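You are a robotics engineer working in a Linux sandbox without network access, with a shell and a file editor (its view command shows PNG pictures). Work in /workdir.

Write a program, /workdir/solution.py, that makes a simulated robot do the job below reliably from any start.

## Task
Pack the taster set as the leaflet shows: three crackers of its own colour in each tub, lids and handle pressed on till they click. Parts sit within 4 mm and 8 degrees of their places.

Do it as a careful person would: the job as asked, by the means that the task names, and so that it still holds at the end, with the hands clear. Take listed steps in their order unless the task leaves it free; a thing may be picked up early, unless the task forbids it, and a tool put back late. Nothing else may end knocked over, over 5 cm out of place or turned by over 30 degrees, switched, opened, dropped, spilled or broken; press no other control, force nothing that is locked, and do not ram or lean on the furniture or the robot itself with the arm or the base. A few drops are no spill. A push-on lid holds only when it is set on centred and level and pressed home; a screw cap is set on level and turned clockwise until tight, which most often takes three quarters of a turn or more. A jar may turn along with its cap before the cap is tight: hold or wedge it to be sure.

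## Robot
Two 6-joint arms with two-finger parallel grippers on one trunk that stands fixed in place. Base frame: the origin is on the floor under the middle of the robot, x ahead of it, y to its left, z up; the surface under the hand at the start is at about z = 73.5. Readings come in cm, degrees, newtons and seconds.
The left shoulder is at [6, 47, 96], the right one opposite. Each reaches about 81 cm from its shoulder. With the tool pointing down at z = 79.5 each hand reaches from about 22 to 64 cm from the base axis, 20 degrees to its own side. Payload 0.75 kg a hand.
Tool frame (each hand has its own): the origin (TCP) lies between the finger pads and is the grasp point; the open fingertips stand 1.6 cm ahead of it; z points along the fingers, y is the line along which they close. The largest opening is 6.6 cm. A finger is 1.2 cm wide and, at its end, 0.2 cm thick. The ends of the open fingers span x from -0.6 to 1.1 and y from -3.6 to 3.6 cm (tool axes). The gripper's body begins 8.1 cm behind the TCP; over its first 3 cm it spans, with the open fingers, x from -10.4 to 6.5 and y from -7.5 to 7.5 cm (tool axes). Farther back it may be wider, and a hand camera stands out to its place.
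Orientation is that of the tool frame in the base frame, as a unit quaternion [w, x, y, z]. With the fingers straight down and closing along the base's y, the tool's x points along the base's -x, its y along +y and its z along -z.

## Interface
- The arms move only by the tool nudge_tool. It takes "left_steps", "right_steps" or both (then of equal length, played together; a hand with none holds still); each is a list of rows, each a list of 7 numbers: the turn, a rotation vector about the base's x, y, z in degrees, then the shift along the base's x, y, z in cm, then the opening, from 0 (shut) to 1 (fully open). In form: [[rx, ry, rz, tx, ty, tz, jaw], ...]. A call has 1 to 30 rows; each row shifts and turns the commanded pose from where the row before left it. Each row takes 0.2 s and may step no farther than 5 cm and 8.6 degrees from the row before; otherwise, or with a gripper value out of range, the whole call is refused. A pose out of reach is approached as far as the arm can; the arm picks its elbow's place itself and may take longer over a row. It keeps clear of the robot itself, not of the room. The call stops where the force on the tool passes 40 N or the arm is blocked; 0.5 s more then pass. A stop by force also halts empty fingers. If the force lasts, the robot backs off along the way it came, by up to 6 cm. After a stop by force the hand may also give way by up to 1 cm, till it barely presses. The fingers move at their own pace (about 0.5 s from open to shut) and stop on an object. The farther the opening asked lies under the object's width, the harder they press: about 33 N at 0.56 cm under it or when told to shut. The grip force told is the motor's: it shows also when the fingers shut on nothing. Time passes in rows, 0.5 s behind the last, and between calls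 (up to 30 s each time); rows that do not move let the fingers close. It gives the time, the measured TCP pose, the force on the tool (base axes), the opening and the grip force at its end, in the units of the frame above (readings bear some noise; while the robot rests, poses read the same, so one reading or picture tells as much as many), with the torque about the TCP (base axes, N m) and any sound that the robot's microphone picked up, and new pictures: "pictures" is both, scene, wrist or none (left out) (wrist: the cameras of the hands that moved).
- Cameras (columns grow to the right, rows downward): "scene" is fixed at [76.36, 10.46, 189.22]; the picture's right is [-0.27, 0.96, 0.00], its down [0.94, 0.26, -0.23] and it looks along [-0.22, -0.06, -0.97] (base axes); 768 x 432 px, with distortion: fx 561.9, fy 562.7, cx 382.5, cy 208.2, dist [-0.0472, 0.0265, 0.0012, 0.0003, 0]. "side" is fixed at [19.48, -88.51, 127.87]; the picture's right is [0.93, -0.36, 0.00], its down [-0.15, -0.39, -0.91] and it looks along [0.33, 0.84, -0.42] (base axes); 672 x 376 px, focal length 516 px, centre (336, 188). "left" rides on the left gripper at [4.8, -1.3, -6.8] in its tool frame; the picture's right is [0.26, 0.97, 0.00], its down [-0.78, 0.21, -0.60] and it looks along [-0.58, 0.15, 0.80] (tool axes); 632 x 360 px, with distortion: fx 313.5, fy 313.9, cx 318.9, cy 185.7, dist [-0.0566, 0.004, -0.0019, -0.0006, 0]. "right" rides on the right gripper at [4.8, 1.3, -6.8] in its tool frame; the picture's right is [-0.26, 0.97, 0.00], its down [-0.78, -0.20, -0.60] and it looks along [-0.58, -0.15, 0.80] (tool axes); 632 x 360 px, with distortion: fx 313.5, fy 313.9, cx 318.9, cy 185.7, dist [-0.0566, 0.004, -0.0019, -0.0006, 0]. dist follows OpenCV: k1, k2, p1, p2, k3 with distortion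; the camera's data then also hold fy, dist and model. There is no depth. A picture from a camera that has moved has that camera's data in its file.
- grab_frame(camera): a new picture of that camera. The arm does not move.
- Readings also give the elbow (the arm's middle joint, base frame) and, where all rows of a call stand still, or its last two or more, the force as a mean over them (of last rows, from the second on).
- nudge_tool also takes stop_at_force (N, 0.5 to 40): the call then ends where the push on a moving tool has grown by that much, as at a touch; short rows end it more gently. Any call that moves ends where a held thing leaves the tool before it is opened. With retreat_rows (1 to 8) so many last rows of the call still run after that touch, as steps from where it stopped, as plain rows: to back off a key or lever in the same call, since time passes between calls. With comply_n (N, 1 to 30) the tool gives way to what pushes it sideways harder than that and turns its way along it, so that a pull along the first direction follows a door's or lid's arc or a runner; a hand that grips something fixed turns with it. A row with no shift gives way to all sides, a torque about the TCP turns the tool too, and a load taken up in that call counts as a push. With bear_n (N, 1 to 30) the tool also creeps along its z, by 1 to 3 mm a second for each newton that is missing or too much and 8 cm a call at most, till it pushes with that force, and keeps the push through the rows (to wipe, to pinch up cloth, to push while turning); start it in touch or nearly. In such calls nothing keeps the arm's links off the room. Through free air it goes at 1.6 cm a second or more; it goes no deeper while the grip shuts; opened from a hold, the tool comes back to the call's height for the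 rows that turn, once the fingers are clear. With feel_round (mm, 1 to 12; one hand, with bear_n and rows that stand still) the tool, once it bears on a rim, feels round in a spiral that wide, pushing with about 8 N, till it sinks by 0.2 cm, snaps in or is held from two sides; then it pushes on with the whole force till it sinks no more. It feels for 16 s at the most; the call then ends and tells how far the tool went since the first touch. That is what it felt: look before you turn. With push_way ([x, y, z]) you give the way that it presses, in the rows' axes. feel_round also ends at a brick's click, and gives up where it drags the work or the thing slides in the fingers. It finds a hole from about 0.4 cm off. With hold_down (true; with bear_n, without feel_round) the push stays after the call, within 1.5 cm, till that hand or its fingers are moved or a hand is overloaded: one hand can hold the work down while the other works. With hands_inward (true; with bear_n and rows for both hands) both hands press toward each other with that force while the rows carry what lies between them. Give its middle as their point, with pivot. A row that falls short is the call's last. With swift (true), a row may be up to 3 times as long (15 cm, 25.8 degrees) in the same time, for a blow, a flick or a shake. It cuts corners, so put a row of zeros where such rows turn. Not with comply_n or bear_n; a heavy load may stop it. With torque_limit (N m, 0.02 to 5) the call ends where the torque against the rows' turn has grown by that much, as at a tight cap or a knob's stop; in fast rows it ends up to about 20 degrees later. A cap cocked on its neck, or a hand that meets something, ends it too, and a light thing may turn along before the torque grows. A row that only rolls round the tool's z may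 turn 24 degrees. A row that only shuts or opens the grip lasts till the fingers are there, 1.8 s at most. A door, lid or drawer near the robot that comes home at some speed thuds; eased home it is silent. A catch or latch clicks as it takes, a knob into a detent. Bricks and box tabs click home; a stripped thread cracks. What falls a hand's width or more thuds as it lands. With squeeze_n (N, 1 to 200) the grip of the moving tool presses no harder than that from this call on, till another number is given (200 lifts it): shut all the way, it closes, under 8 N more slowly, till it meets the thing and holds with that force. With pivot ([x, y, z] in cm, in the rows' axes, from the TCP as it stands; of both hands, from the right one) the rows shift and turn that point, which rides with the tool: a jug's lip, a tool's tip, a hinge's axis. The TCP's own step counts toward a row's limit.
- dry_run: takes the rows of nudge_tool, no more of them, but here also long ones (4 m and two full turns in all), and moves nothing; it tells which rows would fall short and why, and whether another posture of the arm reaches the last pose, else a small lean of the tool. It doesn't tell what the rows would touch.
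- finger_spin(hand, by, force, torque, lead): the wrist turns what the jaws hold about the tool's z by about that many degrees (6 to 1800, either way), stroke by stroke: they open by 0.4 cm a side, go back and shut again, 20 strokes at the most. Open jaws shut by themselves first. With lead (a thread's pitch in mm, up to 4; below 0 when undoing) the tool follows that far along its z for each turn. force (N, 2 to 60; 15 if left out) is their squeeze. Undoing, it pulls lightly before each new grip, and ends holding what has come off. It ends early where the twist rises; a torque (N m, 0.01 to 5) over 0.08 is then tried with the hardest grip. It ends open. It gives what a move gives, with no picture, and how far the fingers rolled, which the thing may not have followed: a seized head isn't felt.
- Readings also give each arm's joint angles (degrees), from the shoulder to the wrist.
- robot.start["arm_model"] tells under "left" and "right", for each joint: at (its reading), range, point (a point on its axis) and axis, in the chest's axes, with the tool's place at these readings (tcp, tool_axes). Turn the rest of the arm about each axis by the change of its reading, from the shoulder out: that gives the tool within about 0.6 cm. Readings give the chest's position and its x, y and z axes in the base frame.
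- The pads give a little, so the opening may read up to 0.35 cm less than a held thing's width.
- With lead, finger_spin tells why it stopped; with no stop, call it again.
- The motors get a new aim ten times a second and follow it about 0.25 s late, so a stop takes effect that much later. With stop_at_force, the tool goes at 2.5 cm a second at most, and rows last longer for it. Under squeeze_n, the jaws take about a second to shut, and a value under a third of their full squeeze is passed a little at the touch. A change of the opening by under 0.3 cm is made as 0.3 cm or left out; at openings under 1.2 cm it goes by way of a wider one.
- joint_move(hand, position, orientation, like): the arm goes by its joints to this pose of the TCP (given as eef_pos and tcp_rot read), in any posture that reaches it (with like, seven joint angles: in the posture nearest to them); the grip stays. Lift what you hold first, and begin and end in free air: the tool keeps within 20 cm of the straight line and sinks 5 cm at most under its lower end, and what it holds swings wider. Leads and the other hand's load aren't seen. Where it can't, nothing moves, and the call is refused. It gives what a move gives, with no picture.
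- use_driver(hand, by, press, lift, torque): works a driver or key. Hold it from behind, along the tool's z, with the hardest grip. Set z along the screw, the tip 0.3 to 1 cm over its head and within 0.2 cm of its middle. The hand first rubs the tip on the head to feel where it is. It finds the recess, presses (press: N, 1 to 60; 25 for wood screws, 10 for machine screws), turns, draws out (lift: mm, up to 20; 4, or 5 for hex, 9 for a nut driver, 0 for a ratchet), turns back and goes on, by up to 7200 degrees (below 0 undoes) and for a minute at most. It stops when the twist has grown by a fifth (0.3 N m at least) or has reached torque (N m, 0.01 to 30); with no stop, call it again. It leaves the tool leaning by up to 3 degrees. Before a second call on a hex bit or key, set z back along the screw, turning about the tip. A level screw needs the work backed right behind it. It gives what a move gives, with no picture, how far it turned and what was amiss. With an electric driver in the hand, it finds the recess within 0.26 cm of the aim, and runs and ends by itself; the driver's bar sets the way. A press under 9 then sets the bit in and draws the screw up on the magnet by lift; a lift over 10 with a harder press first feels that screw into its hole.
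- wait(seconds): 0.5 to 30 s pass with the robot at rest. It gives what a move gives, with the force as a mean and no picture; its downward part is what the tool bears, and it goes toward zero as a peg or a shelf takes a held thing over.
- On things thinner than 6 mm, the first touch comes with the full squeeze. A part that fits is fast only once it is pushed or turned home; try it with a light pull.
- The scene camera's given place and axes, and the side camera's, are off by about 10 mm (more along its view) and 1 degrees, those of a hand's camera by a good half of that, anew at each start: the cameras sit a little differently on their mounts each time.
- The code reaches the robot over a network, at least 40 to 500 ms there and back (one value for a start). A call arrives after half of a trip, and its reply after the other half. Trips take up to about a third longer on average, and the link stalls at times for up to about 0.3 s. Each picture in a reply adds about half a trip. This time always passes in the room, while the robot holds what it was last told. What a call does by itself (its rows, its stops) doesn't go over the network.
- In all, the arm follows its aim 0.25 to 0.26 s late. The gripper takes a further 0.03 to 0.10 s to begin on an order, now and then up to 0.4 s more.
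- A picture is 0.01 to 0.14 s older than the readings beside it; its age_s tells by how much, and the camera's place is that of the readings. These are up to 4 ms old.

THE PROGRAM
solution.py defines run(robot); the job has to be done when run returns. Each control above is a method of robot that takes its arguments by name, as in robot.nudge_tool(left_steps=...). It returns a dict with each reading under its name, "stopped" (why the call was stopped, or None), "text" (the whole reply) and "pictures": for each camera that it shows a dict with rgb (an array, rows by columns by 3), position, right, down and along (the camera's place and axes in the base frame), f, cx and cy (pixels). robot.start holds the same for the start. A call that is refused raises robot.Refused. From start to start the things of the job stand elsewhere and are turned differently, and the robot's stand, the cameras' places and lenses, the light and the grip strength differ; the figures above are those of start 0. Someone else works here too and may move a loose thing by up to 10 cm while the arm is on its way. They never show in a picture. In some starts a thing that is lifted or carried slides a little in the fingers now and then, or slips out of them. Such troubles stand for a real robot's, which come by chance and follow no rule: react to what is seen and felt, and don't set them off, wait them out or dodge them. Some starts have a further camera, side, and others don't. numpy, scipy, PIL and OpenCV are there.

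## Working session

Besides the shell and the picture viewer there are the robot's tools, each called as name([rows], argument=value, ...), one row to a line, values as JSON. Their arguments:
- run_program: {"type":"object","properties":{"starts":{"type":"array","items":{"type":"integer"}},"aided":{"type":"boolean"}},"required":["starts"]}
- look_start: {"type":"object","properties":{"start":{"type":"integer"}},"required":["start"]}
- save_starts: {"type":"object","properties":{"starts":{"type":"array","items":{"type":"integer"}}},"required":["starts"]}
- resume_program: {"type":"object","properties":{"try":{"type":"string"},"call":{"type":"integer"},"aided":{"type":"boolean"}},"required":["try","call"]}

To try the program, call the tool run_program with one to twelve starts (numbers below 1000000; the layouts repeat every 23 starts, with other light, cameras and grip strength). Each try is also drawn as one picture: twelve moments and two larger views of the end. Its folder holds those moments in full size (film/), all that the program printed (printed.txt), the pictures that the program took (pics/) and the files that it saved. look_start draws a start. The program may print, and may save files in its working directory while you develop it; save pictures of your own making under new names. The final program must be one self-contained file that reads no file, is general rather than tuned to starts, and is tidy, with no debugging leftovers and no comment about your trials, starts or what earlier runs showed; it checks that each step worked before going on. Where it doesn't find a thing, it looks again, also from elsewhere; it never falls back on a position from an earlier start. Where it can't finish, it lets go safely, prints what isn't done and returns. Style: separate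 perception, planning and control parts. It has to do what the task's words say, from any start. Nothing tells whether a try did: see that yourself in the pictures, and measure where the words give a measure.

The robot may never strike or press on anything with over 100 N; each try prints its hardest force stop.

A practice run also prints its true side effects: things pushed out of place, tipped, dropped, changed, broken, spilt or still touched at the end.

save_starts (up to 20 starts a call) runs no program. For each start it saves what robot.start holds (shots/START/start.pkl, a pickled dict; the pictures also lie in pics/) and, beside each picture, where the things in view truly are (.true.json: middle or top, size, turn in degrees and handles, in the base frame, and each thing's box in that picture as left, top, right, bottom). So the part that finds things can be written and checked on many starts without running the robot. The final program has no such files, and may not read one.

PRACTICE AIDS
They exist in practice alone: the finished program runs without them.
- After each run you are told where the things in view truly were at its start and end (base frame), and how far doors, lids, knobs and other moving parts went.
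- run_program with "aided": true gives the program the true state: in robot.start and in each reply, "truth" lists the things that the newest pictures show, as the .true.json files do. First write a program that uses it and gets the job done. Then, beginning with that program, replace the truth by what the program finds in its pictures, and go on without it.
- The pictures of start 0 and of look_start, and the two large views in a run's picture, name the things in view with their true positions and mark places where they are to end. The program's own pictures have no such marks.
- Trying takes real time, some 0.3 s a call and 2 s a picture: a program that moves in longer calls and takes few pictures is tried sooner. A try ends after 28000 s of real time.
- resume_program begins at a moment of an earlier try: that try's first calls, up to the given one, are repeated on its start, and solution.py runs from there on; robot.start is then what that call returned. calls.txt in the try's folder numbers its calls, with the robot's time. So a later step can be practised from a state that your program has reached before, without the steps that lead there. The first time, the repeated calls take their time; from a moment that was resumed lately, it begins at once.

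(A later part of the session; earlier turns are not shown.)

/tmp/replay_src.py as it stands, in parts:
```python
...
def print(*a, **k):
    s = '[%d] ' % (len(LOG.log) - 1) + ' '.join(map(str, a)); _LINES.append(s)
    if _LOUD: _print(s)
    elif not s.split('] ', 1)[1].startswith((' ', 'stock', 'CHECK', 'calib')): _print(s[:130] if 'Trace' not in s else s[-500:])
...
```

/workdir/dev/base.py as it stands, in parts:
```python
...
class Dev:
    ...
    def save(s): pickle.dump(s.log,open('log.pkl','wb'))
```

run_program(starts=[721278,722291,800009,801022,802035,803048,804061,805074,806087,807100,808113,809126])

```text
start 721278: the program ran to its end; ended at 815 s after 361 calls; force stops 0; side effects: none; picture: runs/042_start721278/film.png
truly, at the start (base frame, cm): pink tub carrier middle [55.7, 1.2, 74.7], turned -95.0 degrees; green taster tub middle [40.8, -5.8, 77.1], turned 173.0 degrees; green wheel cracker middle [52.1, 39.0, 74.7], turned -135.0 degrees; green wheel cracker middle [57.5, 27.3, 74.7], turned 138.0 degrees; green wheel cracker middle [63.0, 44.3, 74.7], turned -90.0 degrees; orange taster tub middle [35.3, -22.4, 77.1], turned 68.0 degrees; orange wheel cracker middle [52.2, 27.5, 74.7], turned -98.0 degrees; orange wheel cracker middle [57.7, 44.4, 74.7], turned 84.0 degrees; orange wheel cracker middle [63.1, 33.1, 74.7], turned 68.0 degrees; red taster tub middle [46.2, -35.9, 77.1], turned -53.0 degrees; red wheel cracker middle [52.0, 44.1, 74.7], turned 81.0 degrees; red wheel cracker middle [57.5, 33.3, 74.7], turned -17.0 degrees; red wheel cracker middle [62.9, 38.4, 74.7], turned 170.0 degrees; green taster lid middle [44.7, -24.0, 74.1], turned 26.0 degrees; orange taster lid middle [52.8, -45.6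, 74.1], turned -12.0 degrees; red taster lid middle [60.3, -23.5, 74.1], turned 34.0 degrees
truly, at the end (base frame, cm): pink tub carrier middle [27.6, 5.7, 74.7], turned 90.0 degrees; green taster tub middle [27.7, -1.5, 77.8], turned -176.0 degrees; green wheel cracker middle [28.3, -1.8, 77.1], turned -135.0 degrees; green wheel cracker middle [27.5, -1.2, 75.4], turned 90.0 degrees; green wheel cracker middle [26.9, -1.3, 78.5], turned -144.0 degrees; orange taster tub middle [27.7, 5.7, 77.8], turned 96.0 degrees; orange wheel cracker middle [27.5, 5.2, 75.4], turned -139.0 degrees; orange wheel cracker middle [27.2, 5.1, 78.7], turned 21.0 degrees; orange wheel cracker middle [27.8, 6.3, 77.1], turned -21.0 degrees; red taster tub middle [27.7, 12.9, 77.8], turned 45.0 degrees; red wheel cracker middle [28.4, 12.0, 78.8], turned 40.0 degrees; red wheel cracker middle [27.9, 12.4, 75.4], turned -76.0 degrees; red wheel cracker middle [27.4, 13.4, 77.1], turned -83.0 degrees; green taster lid middle [27.7, -1.5, 81.2], turned 59.0 degrees; orange taster lid middle [27.7, 5.7, 81.2], turned 54.0 degrees; red taster lid middle [27.7, 12.9, 81.2], turned 81.0 degrees
The taster set is packed.

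start 722291: the program ran to its end; ended at 801 s after 361 calls; force stops 0; side effects: none; picture: runs/042_start722291/film.png
truly, at the start (base frame, cm): pink tub carrier middle [46.8, 8.3, 74.7], turned 165.0 degrees; green taster tub middle [55.2, -28.5, 77.1], turned 59.0 degrees; green wheel cracker middle [47.7, 35.0, 74.7], turned -137.0 degrees; green wheel cracker middle [52.8, 23.1, 74.7], turned 136.0 degrees; green wheel cracker middle [58.9, 39.9, 74.7], turned -92.0 degrees; orange taster tub middle [38.0, -24.5, 77.1], turned 130.0 degrees; orange wheel cracker middle [47.5, 23.5, 74.7], turned -101.0 degrees; orange wheel cracker middle [53.6, 40.1, 74.7], turned 82.0 degrees; orange wheel cracker middle [58.5, 28.7, 74.7], turned 66.0 degrees; red taster tub middle [40.7, -9.8, 77.1], turned 27.0 degrees; red wheel cracker middle [47.9, 40.1, 74.7], turned 79.0 degrees; red wheel cracker middle [53.0, 29.1, 74.7], turned -19.0 degrees; red wheel cracker middle [58.6, 34.0, 74.7], turned 168.0 degrees; green taster lid middle [52.9, -5.9, 74.1], turned -102.0 degrees; orange taster lid middle [57.4, -14.7, 74.1], turned 104.0 degrees; red taster lid middle [73.4, -37.9, 74.1], turned 82.0 degrees
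truly, at the end (base frame, cm): pink tub carrier middle [29.2, 2.6, 74.7], turned 92.0 degrees; green taster tub middle [29.4, -4.6, 77.8], turned 98.0 degrees; green wheel cracker middle [28.4, -4.3, 77.3], turned -113.0 degrees; green wheel cracker middle [29.9, -4.7, 75.4], turned 101.0 degrees; green wheel cracker middle [30.0, -4.8, 77.6], turned -108.0 degrees; orange taster tub middle [29.3, 2.5, 77.8], turned 160.0 degrees; orange wheel cracker middle [29.6, 3.0, 75.4], turned -137.0 degrees; orange wheel cracker middle [29.9, 3.0, 77.6], turned -36.0 degrees; orange wheel cracker middle [28.7, 1.7, 77.3], turned 138.0 degrees; red taster tub middle [29.0, 9.7, 77.8], turned 46.0 degrees; red wheel cracker middle [29.3, 9.8, 78.1], turned 29.0 degrees; red wheel cracker middle [28.1, 9.5, 76.0], turned -69.0 degrees; red wheel cracker middle [29.9, 9.9, 76.0], turned 128.0 degrees; green taster lid middle [29.4, -4.6, 81.2], turned -83.0 degrees; orange taster lid middle [29.3, 2.5, 81.2], turned 140.0 degrees; red taster lid middle [29.0, 9.7, 81.2], turned 146.0 degrees
The taster set is packed.

start 800009: the program ran to its end; ended at 685 s after 374 calls; force stops 0; side effects: none; picture: runs/042_start800009/film.png
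truly, at the start (base frame, cm): pink tub carrier middle [59.4, 6.0, 74.7], turned 86.0 degrees; green taster tub middle [62.2, -13.9, 77.1], turned 137.0 degrees; green wheel cracker middle [51.0, 42.8, 74.7], turned -126.0 degrees; green wheel cracker middle [58.2, 32.0, 74.7], turned 147.0 degrees; green wheel cracker middle [61.0, 49.7, 74.7], turned -81.0 degrees; orange taster tub middle [52.7, -31.6, 77.1], turned 73.0 degrees; orange wheel cracker middle [52.9, 31.5, 74.7], turned -90.0 degrees; orange wheel cracker middle [55.7, 49.0, 74.7], turned 93.0 degrees; orange wheel cracker middle [62.7, 38.6, 74.7], turned 77.0 degrees; red taster tub middle [38.0, -17.9, 77.1], turned 106.0 degrees; red wheel cracker middle [50.2, 47.8, 74.7], turned 90.0 degrees; red wheel cracker middle [57.3, 38.0, 74.7], turned -8.0 degrees; red wheel cracker middle [61.8, 43.9, 74.7], turned 179.0 degrees; green taster lid middle [72.2, -38.7, 74.1], turned -146.0 degrees; orange taster lid middle [46.1, -12.6, 74.1], turned -84.0 degrees; red taster lid middle [63.5, -26.7, 74.1], turned 80.0 degrees
truly, at the end (base frame, cm): pink tub carrier middle [30.8, 3.0, 74.7], turned 90.0 degrees; green taster tub middle [30.9, -4.2, 77.8], turned -168.0 degrees; green wheel cracker middle [30.6, -3.8, 75.4], turned -148.0 degrees; green wheel cracker middle [31.4, -4.5, 77.1], turned -17.0 degrees; green wheel cracker middle [30.2, -4.2, 78.7], turned -108.0 degrees; orange taster tub middle [30.8, 3.0, 77.8], turned 119.0 degrees; orange wheel cracker middle [30.4, 2.7, 75.4], turned -109.0 degrees; orange wheel cracker middle [31.0, 2.2, 77.6], turned -7.0 degrees; orange wheel cracker middle [31.1, 4.0, 77.4], turned -9.0 degrees; red taster tub middle [30.7, 10.1, 77.8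], turned 106.0 degrees; red wheel cracker middle [30.2, 10.0, 77.1], turned -72.0 degrees; red wheel cracker middle [31.2, 10.1, 75.4], turned -100.0 degrees; red wheel cracker middle [31.6, 10.0, 78.5], turned 117.0 degrees; green taster lid middle [30.9, -4.2, 81.2], turned -69.0 degrees; orange taster lid middle [30.8, 3.0, 81.2], turned -61.0 degrees; red taster lid middle [30.7, 10.1, 81.2], turned 126.0 degrees
The taster set is packed.

start 801022: the program ran to its end; ended at 720 s after 350 calls; force stops 0; side effects: none; picture: runs/042_start801022/film.png
truly, at the start (base frame, cm): pink tub carrier middle [44.7, 6.6, 74.7], turned -6.0 degrees; green taster tub middle [71.8, -32.3, 77.1], turned -70.0 degrees; green wheel cracker middle [52.6, 35.9, 74.7], turned -120.0 degrees; green wheel cracker middle [60.8, 25.9, 74.7], turned 152.0 degrees; green wheel cracker middle [61.9, 43.8, 74.7], turned -76.0 degrees; orange taster tub middle [47.3, -19.2, 77.1], turned 60.0 degrees; orange wheel cracker middle [55.6, 24.8, 74.7], turned -84.0 degrees; orange wheel cracker middle [56.7, 42.5, 74.7], turned 98.0 degrees; orange wheel cracker middle [64.7, 32.9, 74.7], turned 82.0 degrees; red taster tub middle [57.4, -24.8, 77.1], turned 146.0 degrees; red wheel cracker middle [51.3, 40.8, 74.7], turned 96.0 degrees; red wheel cracker middle [59.3, 31.7, 74.7], turned -2.0 degrees; red wheel cracker middle [63.2, 38.0, 74.7], turned -175.0 degrees; green taster lid middle [57.3, -41.8, 74.1], turned -29.0 degrees; orange taster lid middle [66.6, -21.1, 74.1], turned -121.0 degrees; red taster lid middle [54.9, -6.4, 74.1], turned 90.0 degrees
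truly, at the end (base frame, cm): pink tub carrier middle [28.5, 2.9, 74.7], turned -90.0 degrees; green taster tub middle [28.6, 10.0, 77.8], turned -2.0 degrees; green wheel cracker middle [29.4, 9.9, 76.5], turned -160.0 degrees; green wheel cracker middle [27.8, 10.2, 75.8], turned 62.0 degrees; green wheel cracker middle [27.8, 9.6, 78.3], turned -103.0 degrees; orange taster tub middle [28.5, 2.8, 77.8], turned 91.0 degrees; orange wheel cracker middle [28.2, 2.7, 75.4], turned -123.0 degrees; orange wheel cracker middle [28.5, 2.3, 77.1], turned 141.0 degrees; orange wheel cracker middle [29.2, 2.7, 78.7], turned 52.0 degrees; red taster tub middle [28.5, -4.2, 77.8], turned -174.0 degrees; red wheel cracker middle [28.9, -4.4, 75.4], turned 56.0 degrees; red wheel cracker middle [27.9, -4.1, 77.1], turned -66.0 degrees; red wheel cracker middle [29.3, -4.0, 78.5], turned 116.0 degrees; green taster lid middle [28.6, 10.0, 81.2], turned 33.0 degrees; orange taster lid middle [28.5, 2.8, 81.2], turned -81.0 degrees; red taster lid middle [28.5, -4.2, 81.2], turned 113.0 degrees
The taster set is packed.

start 802035: the program ran to its end; ended at 880 s after 392 calls; force stops 0; side effects: none; picture: runs/042_start802035/film.png
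truly, at the start (base frame, cm): pink tub carrier middle [56.3, 2.2, 74.7], turned -90.0 degrees; green taster tub middle [57.0, -27.8, 77.1], turned 166.0 degrees; green wheel cracker middle [51.9, 37.4, 74.7], turned -131.0 degrees; green wheel cracker middle [58.1, 26.0, 74.7], turned 141.0 degrees; green wheel cracker middle [62.5, 43.4, 74.7], turned -87.0 degrees; orange taster tub middle [38.5, -12.7, 77.1], turned 55.0 degrees; orange wheel cracker middle [52.7, 25.9, 74.7], turned -95.0 degrees; orange wheel cracker middle [57.2, 43.1, 74.7], turned 88.0 degrees; orange wheel cracker middle [63.2, 32.2, 74.7], turned 71.0 degrees; red taster tub middle [45.0, 5.6, 77.1], turned -104.0 degrees; red wheel cracker middle [51.5, 42.5, 74.7], turned 85.0 degrees; red wheel cracker middle [57.7, 32.1, 74.7], turned -13.0 degrees; red wheel cracker middle [62.7, 37.5, 74.7], turned 174.0 degrees; green taster lid middle [59.3, -36.5, 74.1], turned -2.0 degrees; orange taster lid middle [57.2, -19.1, 74.1], turned -131.0 degrees; red taster lid middle [38.9, -22.8, 74.1], turned -151.0 degrees
truly, at the end (base frame, cm): pink tub carrier middle [30.8, 6.0, 74.7], turned -90.0 degrees; green taster tub middle [30.8, 13.4, 77.8], turned -134.0 degrees; green wheel cracker middle [30.0, 13.6, 76.0], turned -96.0 degrees; green wheel cracker middle [31.7, 13.1, 76.0], turned 84.0 degrees; orange taster tub middle [30.9, 6.1, 77.8], turned 71.0 degrees; orange wheel cracker middle [30.9, 5.9, 75.4], turned -177.0 degrees; orange wheel cracker middle [30.9, 6.1, 78.7], turned 32.0 degrees; orange wheel cracker middle [30.8, 6.5, 77.1], turned 170.0 degrees; red taster tub middle [30.9, -1.2, 77.8], turned -119.0 degrees; red wheel cracker middle [31.1, -1.4, 78.2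], turned 24.0 degrees; red wheel cracker middle [30.3, -1.8, 76.0], turned -38.0 degrees; red wheel cracker middle [31.6, -0.6, 76.0], turned 125.0 degrees; green taster lid middle [30.8, 13.4, 81.2], turned 79.0 degrees; orange taster lid middle [30.9, 6.1, 81.2], turned -95.0 degrees; red taster lid middle [30.9, -1.2, 81.2], turned -125.0 degrees; pink carrier handle middle [30.8, 6.0, 80.2], turned -90.0 degrees
The taster set is packed.

start 803048: the program ran to its end; ended at 689 s after 356 calls; force stops 0; side effects: none; picture: runs/042_start803048/film.png
truly, at the start (base frame, cm): pink tub carrier middle [45.4, 13.1, 74.7], turned 174.0 degrees; green taster tub middle [43.7, -32.6, 77.1], turned 169.0 degrees; green wheel cracker middle [43.3, 36.8, 74.7], turned -114.0 degrees; green wheel cracker middle [52.6, 27.8, 74.7], turned 159.0 degrees; green wheel cracker middle [51.6, 45.6, 74.7], turned -69.0 degrees; orange taster tub middle [49.3, 1.6, 77.1], turned -83.0 degrees; orange wheel cracker middle [47.4, 26.1, 74.7], turned -78.0 degrees; orange wheel cracker middle [46.6, 43.8, 74.7], turned 105.0 degrees; orange wheel cracker middle [55.6, 35.2, 74.7], turned 89.0 degrees; red taster tub middle [56.2, -9.0, 77.1], turned 132.0 degrees; red wheel cracker middle [41.4, 41.5, 74.7], turned 102.0 degrees; red wheel cracker middle [50.4, 33.4, 74.7], turned 4.0 degrees; red wheel cracker middle [53.6, 40.1, 74.7], turned -169.0 degrees; green taster lid middle [47.1, -41.7, 74.1], turned -176.0 degrees; orange taster lid middle [54.2, -21.9, 74.1], turned 34.0 degrees; red taster lid middle [59.7, -32.1, 74.1], turned 144.0 degrees
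truly, at the end (base frame, cm): pink tub carrier middle [28.9, 3.0, 74.7], turned 90.0 degrees; green taster tub middle [29.0, -4.1, 77.8], turned -154.0 degrees; green wheel cracker middle [29.4, -5.0, 77.5], turned -161.0 degrees; green wheel cracker middle [28.7, -3.7, 75.4], turned 17.0 degrees; green wheel cracker middle [28.7, -3.2, 77.6], turned -165.0 degrees; orange taster tub middle [28.9, 2.9, 77.8], turned -111.0 degrees; orange wheel cracker middle [28.5, 2.8, 75.4], turned -121.0 degrees; orange wheel cracker middle [28.3, 2.4, 78.5], turned 57.0 degrees; orange wheel cracker middle [29.4, 3.3, 77.1], turned 55.0 degrees; red taster tub middle [29.0, 10.2, 77.8], turned 176.0 degrees; red wheel cracker middle [28.7, 9.4, 78.5], turned 59.0 degrees; red wheel cracker middle [28.9, 9.7, 75.4], turned -35.0 degrees; red wheel cracker middle [29.2, 11.0, 77.0], turned 175.0 degrees; green taster lid middle [29.0, -4.1, 81.2], turned -126.0 degrees; orange taster lid middle [28.9, 2.9, 81.2], turned 73.0 degrees; red taster lid middle [29.0, 10.2, 81.2], turned -164.0 degrees
The taster set is packed.

start 804061: the program ran to its end; ended at 721 s after 379 calls; force stops 0; side effects: none; picture: runs/042_start804061/film.png
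truly, at the start (base frame, cm): pink tub carrier middle [48.7, 8.3, 74.7], turned 22.0 degrees; green taster tub middle [48.3, -43.8, 77.1], turned -150.0 degrees; green wheel cracker middle [42.0, 39.5, 74.7], turned -150.0 degrees; green wheel cracker middle [44.3, 26.8, 74.7], turned 123.0 degrees; green wheel cracker middle [54.0, 41.8, 74.7], turned -105.0 degrees; orange taster tub middle [56.6, -6.0, 77.1], turned -130.0 degrees; orange wheel cracker middle [39.2, 28.4, 74.7], turned -113.0 degrees; orange wheel cracker middle [48.9, 43.3, 74.7], turned 69.0 degrees; orange wheel cracker middle [51.2, 31.0, 74.7], turned 53.0 degrees; red taster tub middle [56.3, -24.1, 77.1], turned 23.0 degrees; red wheel cracker middle [43.3, 44.4, 74.7], turned 66.0 degrees; red wheel cracker middle [45.9, 32.6, 74.7], turned -31.0 degrees; red wheel cracker middle [52.4, 36.2, 74.7], turned 156.0 degrees; green taster lid middle [61.9, -35.3, 74.1], turned 16.0 degrees; orange taster lid middle [73.9, -28.4, 74.1], turned -163.0 degrees; red taster lid middle [66.9, -17.8, 74.1], turned -145.0 degrees
truly, at the end (base frame, cm): pink tub carrier middle [29.0, 2.9, 74.7], turned -90.0 degrees; green taster tub middle [28.9, 10.0, 77.8], turned -84.0 degrees; green wheel cracker middle [28.5, 10.4, 77.1], turned 160.0 degrees; green wheel cracker middle [29.3, 9.7, 75.4], turned 58.0 degrees; orange taster tub middle [28.9, 2.8, 77.8], turned -90.0 degrees; orange wheel cracker middle [29.1, 2.4, 75.4], turned -150.0 degrees; orange wheel cracker middle [29.2, 2.0, 78.5], turned 9.0 degrees; orange wheel cracker middle [28.8, 3.4, 77.1], turned 41.0 degrees; red taster tub middle [29.0, -4.3, 77.8], turned 66.0 degrees; red wheel cracker middle [28.9, -4.8, 75.4],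 turned -32.0 degrees; red wheel cracker middle [28.5, -5.0, 77.6], turned -7.0 degrees; red wheel cracker middle [29.1, -3.3, 77.3], turned 177.0 degrees; green taster lid middle [28.9, 10.0, 81.2], turned 73.0 degrees; orange taster lid middle [28.9, 2.8, 81.2], turned -65.0 degrees; red taster lid middle [29.0, -4.3, 81.2], turned -72.0 degrees; pink carrier handle middle [29.0, 2.9, 80.2], turned -89.0 degrees
Packing the red tub: the red tub is not where it was.
The taster set is packed.

start 805074: the program ran to its end; ended at 686 s after 350 calls; force stops 0; side effects: none; picture: runs/042_start805074/film.png
truly, at the start (base frame, cm): pink tub carrier middle [41.2, -6.8, 74.7], turned -176.0 degrees; green taster tub middle [64.3, -12.2, 77.1], turned 146.0 degrees; green wheel cracker middle [50.6, 39.3, 74.7], turned -122.0 degrees; green wheel cracker middle [58.5, 29.0, 74.7], turned 151.0 degrees; green wheel cracker middle [60.1, 46.9, 74.7], turned -77.0 degrees; orange taster tub middle [52.1, -41.0, 77.1], turned 174.0 degrees; orange wheel cracker middle [53.2, 28.1, 74.7], turned -86.0 degrees; orange wheel cracker middle [54.9, 45.7, 74.7], turned 97.0 degrees; orange wheel cracker middle [62.6, 35.9, 74.7], turned 81.0 degrees; red taster tub middle [48.1, 13.7, 77.1], turned 129.0 degrees; red wheel cracker middle [49.4, 44.2, 74.7], turned 94.0 degrees; red wheel cracker middle [57.2, 34.9, 74.7], turned -4.0 degrees; red wheel cracker middle [61.3, 41.1, 74.7], turned -177.0 degrees; green taster lid middle [73.2, -22.8, 74.1], turned 39.0 degrees; orange taster lid middle [53.4, -24.4, 74.1], turned 169.0 degrees; red taster lid middle [67.7, -33.1, 74.1], turned -24.0 degrees
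truly, at the end (base frame, cm): pink tub carrier middle [29.3, 2.5, 74.7], turned -90.0 degrees; green taster tub middle [29.4, 9.8, 77.8], turned -165.0 degrees; green wheel cracker middle [29.9, 9.8, 75.4], turned -140.0 degrees; green wheel cracker middle [30.2, 9.7, 77.6], turned 83.0 degrees; green wheel cracker middle [28.4, 9.9, 77.5], turned -90.0 degrees; orange taster tub middle [29.3, 2.4, 77.8], turned -127.0 degrees; orange wheel cracker middle [29.1, 2.1, 75.4], turned 35.0 degrees; orange wheel cracker middle [29.1, 2.9, 77.1], turned 46.0 degrees; red taster tub middle [29.3, -4.6, 77.8], turned 102.0 degrees; red wheel cracker middle [29.2, -4.2, 75.4], turned -6.0 degrees; red wheel cracker middle [29.2, -3.7, 77.6], turned -49.0 degrees; red wheel cracker middle [29.3, -5.6, 77.5], turned 148.0 degrees; green taster lid middle [29.4, 9.8, 81.2], turned 146.0 degrees; orange taster lid middle [29.3, 2.4, 81.2], turned -151.0 degrees; red taster lid middle [29.3, -4.6, 81.2], turned 25.0 degrees; pink carrier handle middle [29.3, 2.5, 80.2], turned -90.0 degrees
The taster set is packed.

start 806087: the program ran to its end; ended at 735 s after 356 calls; force stops 0; side effects: none; picture: runs/042_start806087/film.png
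truly, at the start (base frame, cm): pink tub carrier middle [55.1, 8.9, 74.7], turned -87.0 degrees; green taster tub middle [62.5, -23.9, 77.1], turned 62.0 degrees; green wheel cracker middle [49.4, 42.0, 74.7], turned -141.0 degrees; green wheel cracker middle [53.6, 29.8, 74.7], turned 131.0 degrees; green wheel cracker middle [60.9, 46.1, 74.7], turned -97.0 degrees; orange taster tub middle [74.1, -38.9, 77.1], turned 146.0 degrees; orange wheel cracker middle [48.3, 30.6, 74.7], turned -105.0 degrees; orange wheel cracker middle [55.7, 46.7, 74.7], turned 78.0 degrees; orange wheel cracker middle [59.7, 34.9, 74.7], turned 61.0 degrees; red taster tub middle [48.4, -12.8, 77.1], turned -56.0 degrees; red wheel cracker middle [50.0, 47.1, 74.7], turned 75.0 degrees; red wheel cracker middle [54.2, 35.8, 74.7], turned -23.0 degrees; red wheel cracker middle [60.2, 40.2, 74.7], turned 164.0 degrees; green taster lid middle [63.7, -39.0, 74.1], turned 14.0 degrees; orange taster lid middle [41.8, 7.9, 74.1], turned 36.0 degrees; red taster lid middle [34.9, -27.7, 74.1], turned -167.0 degrees
truly, at the end (base frame, cm): pink tub carrier middle [28.8, 2.7, 74.7], turned -91.0 degrees; green taster tub middle [29.0, 9.9, 77.8], turned 109.0 degrees; green wheel cracker middle [29.3, 8.9, 77.3], turned -165.0 degrees; green wheel cracker middle [29.0, 10.4, 75.4], turned 80.0 degrees; green wheel cracker middle [28.9, 10.9, 77.6], turned -170.0 degrees; orange taster tub middle [28.8, 2.7, 77.8], turned -119.0 degrees; orange wheel cracker middle [28.4, 2.5, 75.4], turned -165.0 degrees; orange wheel cracker middle [28.1, 2.7, 78.7], turned 20.0 degrees; orange wheel cracker middle [29.2, 2.7, 77.1], turned 99.0 degrees; red taster tub middle [28.8, -4.4, 77.8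], turned -33.0 degrees; red wheel cracker middle [29.8, -4.6, 77.3], turned 75.0 degrees; red wheel cracker middle [28.3, -4.4, 75.4], turned -70.0 degrees; red wheel cracker middle [27.9, -4.3, 77.6], turned 75.0 degrees; green taster lid middle [29.0, 9.9, 81.2], turned 70.0 degrees; orange taster lid middle [28.8, 2.7, 81.2], turned 19.0 degrees; red taster lid middle [28.8, -4.4, 81.2], turned -139.0 degrees
The taster set is packed.

start 807100: the program ran to its end; ended at 787 s after 369 calls; force stops 0; side effects: none; picture: runs/042_start807100/film.png
truly, at the start (base frame, cm): pink tub carrier middle [58.0, -0.4, 74.7], turned -90.0 degrees; green taster tub middle [38.3, -26.1, 77.1], turned -18.0 degrees; green wheel cracker middle [51.1, 41.7, 74.7], turned -162.0 degrees; green wheel cracker middle [50.7, 28.8, 74.7], turned 111.0 degrees; green wheel cracker middle [63.3, 41.5, 74.7], turned -117.0 degrees; orange taster tub middle [57.6, -19.0, 77.1], turned 8.0 degrees; orange wheel cracker middle [46.0, 31.5, 74.7], turned -126.0 degrees; orange wheel cracker middle [58.6, 44.0, 74.7], turned 57.0 degrees; orange wheel cracker middle [58.2, 31.5, 74.7], turned 41.0 degrees; red taster tub middle [44.8, -1.8, 77.1], turned -71.0 degrees; red wheel cracker middle [53.4, 46.3, 74.7], turned 54.0 degrees; red wheel cracker middle [53.4, 34.2, 74.7], turned -44.0 degrees; red wheel cracker middle [60.5, 36.3, 74.7], turned 143.0 degrees; green taster lid middle [38.0, -15.1, 74.1], turned 120.0 degrees; orange taster lid middle [55.6, -46.6, 74.1], turned 37.0 degrees; red taster lid middle [58.8, -29.3, 74.1], turned 137.0 degrees
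truly, at the end (base frame, cm): pink tub carrier middle [30.7, 2.2, 74.7], turned -103.0 degrees; green taster tub middle [32.4, 9.2, 77.8], turned -24.0 degrees; green wheel cracker middle [32.6, 8.4, 77.0], turned -118.0 degrees; green wheel cracker middle [32.3, 9.7, 75.4], turned 82.0 degrees; green wheel cracker middle [32.2, 10.2, 78.1], turned -165.0 degrees; orange taster tub middle [30.8, 2.1, 77.8], turned 44.0 degrees; orange wheel cracker middle [30.9, 2.6, 75.4], turned -174.0 degrees; orange wheel cracker middle [30.5, 1.9, 77.1], turned -66.0 degrees; red taster tub middle [29.3, -4.9, 77.8], turned -57.0 degrees; red wheel cracker middle [29.9, -4.9, 77.1], turned 118.0 degrees; red wheel cracker middle [29.3, -4.5, 75.4], turned -96.0 degrees; red wheel cracker middle [28.4, -5.0, 78.5], turned 86.0 degrees; green taster lid middle [32.4, 9.2, 81.2], turned 103.0 degrees; orange taster lid middle [30.8, 2.1, 81.2], turned 99.0 degrees; red taster lid middle [29.3, -4.9, 81.2], turned -179.0 degrees; pink carrier handle middle [30.7, 2.2, 80.2], turned -103.0 degrees
The taster set is packed.

start 808113: the program ran to its end; ended at 657 s after 365 calls; force stops 0; side effects: none; picture: runs/042_start808113/film.png
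truly, at the start (base frame, cm): pink tub carrier middle [40.5, -1.8, 74.7], turned -165.0 degrees; green taster tub middle [33.6, -15.5, 77.1], turned 43.0 degrees; green wheel cracker middle [40.0, 30.1, 74.7], turned -120.0 degrees; green wheel cracker middle [48.3, 20.2, 74.7], turned 152.0 degrees; green wheel cracker middle [49.3, 38.0, 74.7], turned -76.0 degrees; orange taster tub middle [57.3, -26.7, 77.1], turned -145.0 degrees; orange wheel cracker middle [43.0, 19.1, 74.7], turned -84.0 degrees; orange wheel cracker middle [44.1, 36.7, 74.7], turned 99.0 degrees; orange wheel cracker middle [52.1, 27.2, 74.7], turned 82.0 degrees; red taster tub middle [47.8, -21.3, 77.1], turned -174.0 degrees; red wheel cracker middle [38.7, 35.1, 74.7], turned 96.0 degrees; red wheel cracker middle [46.7, 26.0, 74.7], turned -2.0 degrees; red wheel cracker middle [50.6, 32.3, 74.7], turned -175.0 degrees; green taster lid middle [59.8, -35.7, 74.1], turned -107.0 degrees; orange taster lid middle [48.1, -38.8, 74.1], turned 133.0 degrees; red taster lid middle [69.5, -25.9, 74.1], turned -3.0 degrees
truly, at the end (base frame, cm): pink tub carrier middle [27.2, 3.2, 74.7], turned -91.0 degrees; green taster tub middle [27.2, 10.4, 77.8], turned 56.0 degrees; green wheel cracker middle [27.6, 10.0, 75.7], turned -123.0 degrees; green wheel cracker middle [26.6, 10.7, 77.1], turned 79.0 degrees; green wheel cracker middle [28.0, 10.0, 78.6], turned -126.0 degrees; orange taster tub middle [27.1, 3.2, 77.8], turned -102.0 degrees; orange wheel cracker middle [27.6, 3.1, 75.4], turned 8.0 degrees; orange wheel cracker middle [27.6, 2.5, 77.6], turned 60.0 degrees; orange wheel cracker middle [26.2, 3.7, 77.3], turned 72.0 degrees; red taster tub middle [27.1, -3.8, 77.8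], turned -143.0 degrees; red wheel cracker middle [27.4, -3.9, 78.7], turned 47.0 degrees; red wheel cracker middle [27.1, -3.9, 75.4], turned -47.0 degrees; red wheel cracker middle [26.8, -4.3, 77.1], turned 139.0 degrees; green taster lid middle [27.2, 10.4, 81.2], turned -50.0 degrees; orange taster lid middle [27.1, 3.2, 81.2], turned -170.0 degrees; red taster lid middle [27.1, -3.8, 81.2], turned 54.0 degrees
The taster set is packed.

start 809126: the program ran to its end; ended at 758 s after 362 calls; force stops 0; side effects: none; picture: runs/042_start809126/film.png
truly, at the start (base frame, cm): pink tub carrier middle [55.6, 0.8, 74.7], turned -96.0 degrees; green taster tub middle [35.8, 3.0, 77.1], turned 21.0 degrees; green wheel cracker middle [42.4, 39.7, 74.7], turned -130.0 degrees; green wheel cracker middle [48.7, 28.4, 74.7], turned 142.0 degrees; green wheel cracker middle [52.9, 45.8, 74.7], turned -86.0 degrees; orange taster tub middle [67.3, -29.8, 77.1], turned -76.0 degrees; orange wheel cracker middle [43.3, 28.2, 74.7], turned -94.0 degrees; orange wheel cracker middle [47.6, 45.4, 74.7], turned 88.0 degrees; orange wheel cracker middle [53.8, 34.6, 74.7], turned 72.0 degrees; red taster tub middle [43.2, -5.5, 77.1], turned -9.0 degrees; red wheel cracker middle [41.9, 44.7, 74.7], turned 85.0 degrees; red wheel cracker middle [48.2, 34.4, 74.7], turned -12.0 degrees; red wheel cracker middle [53.2, 39.9, 74.7], turned 175.0 degrees; green taster lid middle [40.0, -18.6, 74.1], turned 119.0 degrees; orange taster lid middle [37.1, -33.0, 74.1], turned 58.0 degrees; red taster lid middle [53.0, -18.6, 74.1], turned 156.0 degrees
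truly, at the end (base frame, cm): pink tub carrier middle [27.4, 0.0, 74.7], turned -78.0 degrees; green taster tub middle [25.8, 7.2, 77.8], turned 44.0 degrees; green wheel cracker middle [25.9, 6.6, 77.1], turned -156.0 degrees; green wheel cracker middle [26.1, 7.0, 75.4], turned 105.0 degrees; green wheel cracker middle [25.7, 8.0, 78.5], turned -155.0 degrees; orange taster tub middle [27.4, 0.1, 77.8], turned -6.0 degrees; orange wheel cracker middle [27.4, -0.4, 75.4], turned -159.0 degrees; orange wheel cracker middle [27.3, -0.8, 78.0], turned 24.0 degrees; orange wheel cracker middle [27.5, 1.0, 77.5], turned -19.0 degrees; red taster tub middle [28.9, -6.9, 77.8], turned 4.0 degrees; red wheel cracker middle [28.9, -6.0, 78.5], turned 44.0 degrees; red wheel cracker middle [28.7, -6.4, 75.4], turned -62.0 degrees; red wheel cracker middle [28.8, -7.5, 77.1], turned 113.0 degrees; green taster lid middle [25.8, 7.2, 81.2], turned 138.0 degrees; orange taster lid middle [27.4, 0.1, 81.2], turned 100.0 degrees; red taster lid middle [28.9, -6.9, 81.2], turned -175.0 degrees
The taster set is packed.
```

```bash
cd /workdir/dev; ls ../runs/042_start802035/film; python - <<'E'
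import cv2,glob
from nv import mont
ims=[];lab=[]
for d in sorted(glob.glob('/workdir/runs/042_*')):
    f=cv2.imread(d+'/film.png'); lab.append(d[-6:]); ims.append(f)
print(ims[0].shape)
cv2.imwrite('/workdir/v/a.png',ims[4])
E
```

```text
00_0s.png
01_34s.png
02_78s.png
03_105s.png
04_149s.png
05_210s.png
06_294s.png
07_403s.png
08_556s.png
09_652s.png
10_762s.png
11_880s.png
(1000, 1280, 3)
```

View /workdir/v/a.png

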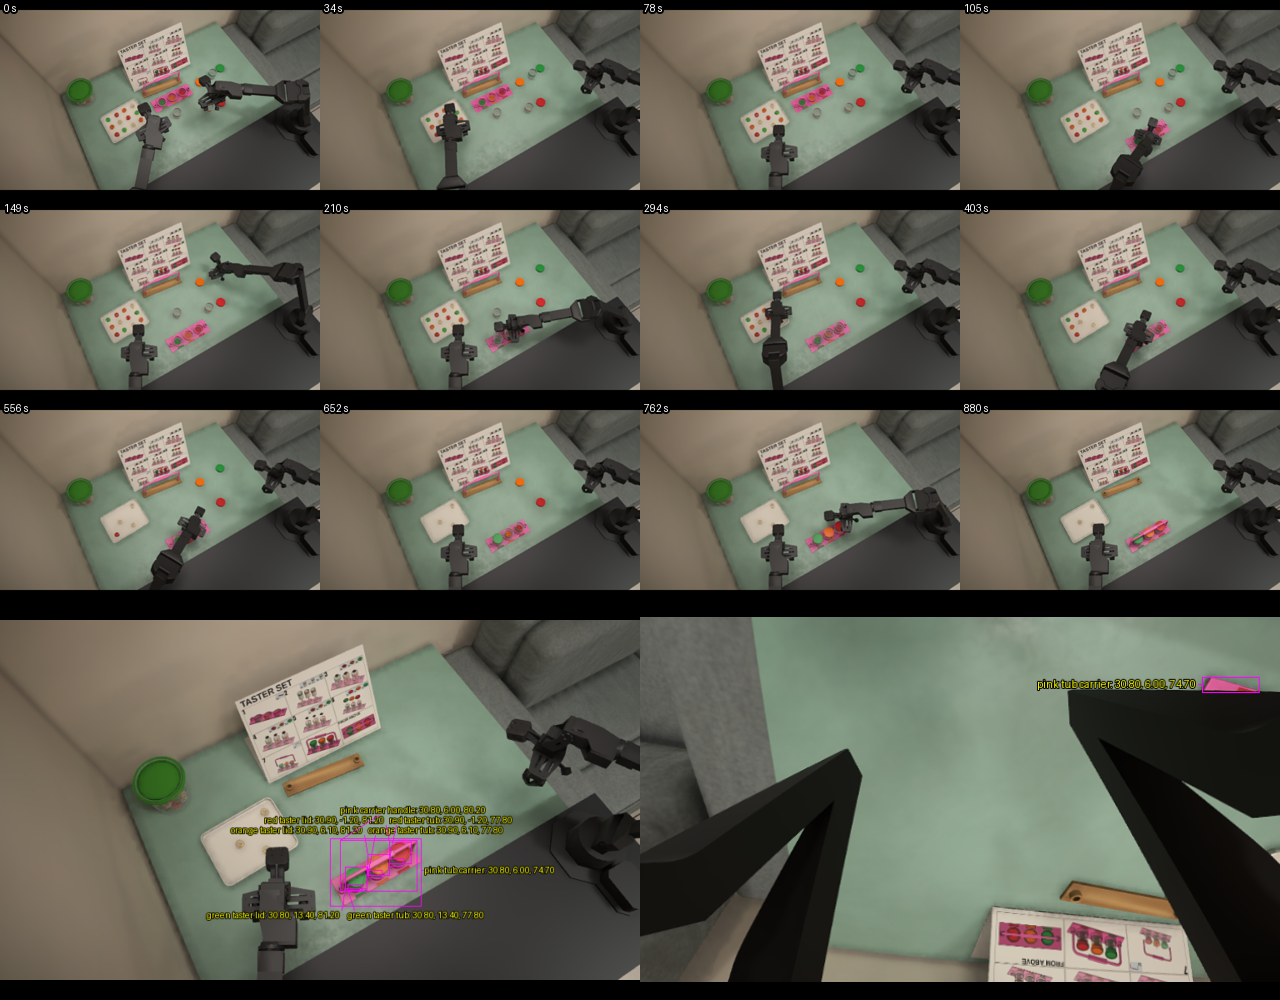

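```bash
cd /workdir; ls -d runs/042_* | head -20; ls runs/042_721278 2>/dev/null | head; ls runs/042_*/film | head -20; md5sum solution.py; wc -l solution.py
```

```text
runs/042_start721278
runs/042_start722291
runs/042_start800009
runs/042_start801022
runs/042_start802035
runs/042_start803048
runs/042_start804061
runs/042_start805074
runs/042_start806087
runs/042_start807100
runs/042_start808113
runs/042_start809126
runs/042_start721278/film:
00_0s.png
01_33s.png
02_58s.png
03_103s.png
04_150s.png
05_193s.png
06_269s.png
07_337s.png
08_465s.png
09_642s.png
10_716s.png
11_815s.png

runs/042_start722291/film:
00_0s.png
01_40s.png
02_65s.png
03_113s.png
04_144s.png
2875f160c2b66378c68d71307b2b1c80  solution.py
2230 solution.py
```

```bash
cd /workdir; ls runs/042_start721278; ls runs/042_start721278/pics | tail -8; python - <<'E'
from PIL import Image
import glob
for f in sorted(glob.glob('runs/042_*/film/11_*.png')):
    print(f, Image.open(f).size)
for f in glob.glob('runs/042_start721278/*.png'):
    print(f, Image.open(f).size)
E
```

```text
calls.txt
film
film.png
pics
printed.txt
solution.py
396_left.json
396_left.png
397_left.json
397_left.png
408_left.json
408_left.png
410_right.json
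410_right.png
runs/042_start721278/film/11_815s.png (640, 400)
runs/042_start722291/film/11_801s.png (640, 400)
runs/042_start800009/film/11_685s.png (640, 400)
runs/042_start801022/film/11_720s.png (640, 400)
runs/042_start802035/film/11_880s.png (640, 400)
runs/042_start803048/film/11_689s.png (640, 400)
runs/042_start804061/film/11_721s.png (640, 400)
runs/042_start805074/film/11_686s.png (640, 400)
runs/042_start806087/film/11_735s.png (640, 400)
runs/042_start807100/film/11_787s.png (640, 400)
runs/042_start808113/film/11_657s.png (640, 400)
runs/042_start809126/film/11_758s.png (640, 400)
runs/042_start721278/film.png (1280, 1000)
```

```bash
cd /workdir; python - <<'E'
from PIL import Image, ImageDraw
import glob
fs=sorted(glob.glob('runs/042_*/film.png'))
for k in range(2):
    W=Image.new('RGB',(1280,400*3))
    for i,f in enumerate(fs[6*k:6*k+6]):
        im=Image.open(f.replace('film.png','film')+'/'+sorted(__import__('os').listdir(f.replace('film.png','film')))[-1]).convert('RGB')
        ImageDraw.Draw(im).text((500,5),f.split('/')[1],fill=(255,255,0))
        W.paste(im,((i%2)*640,(i//2)*400))
    W.save(f'/tmp/end_{k}.png')
E
```

```text
(no output)
```

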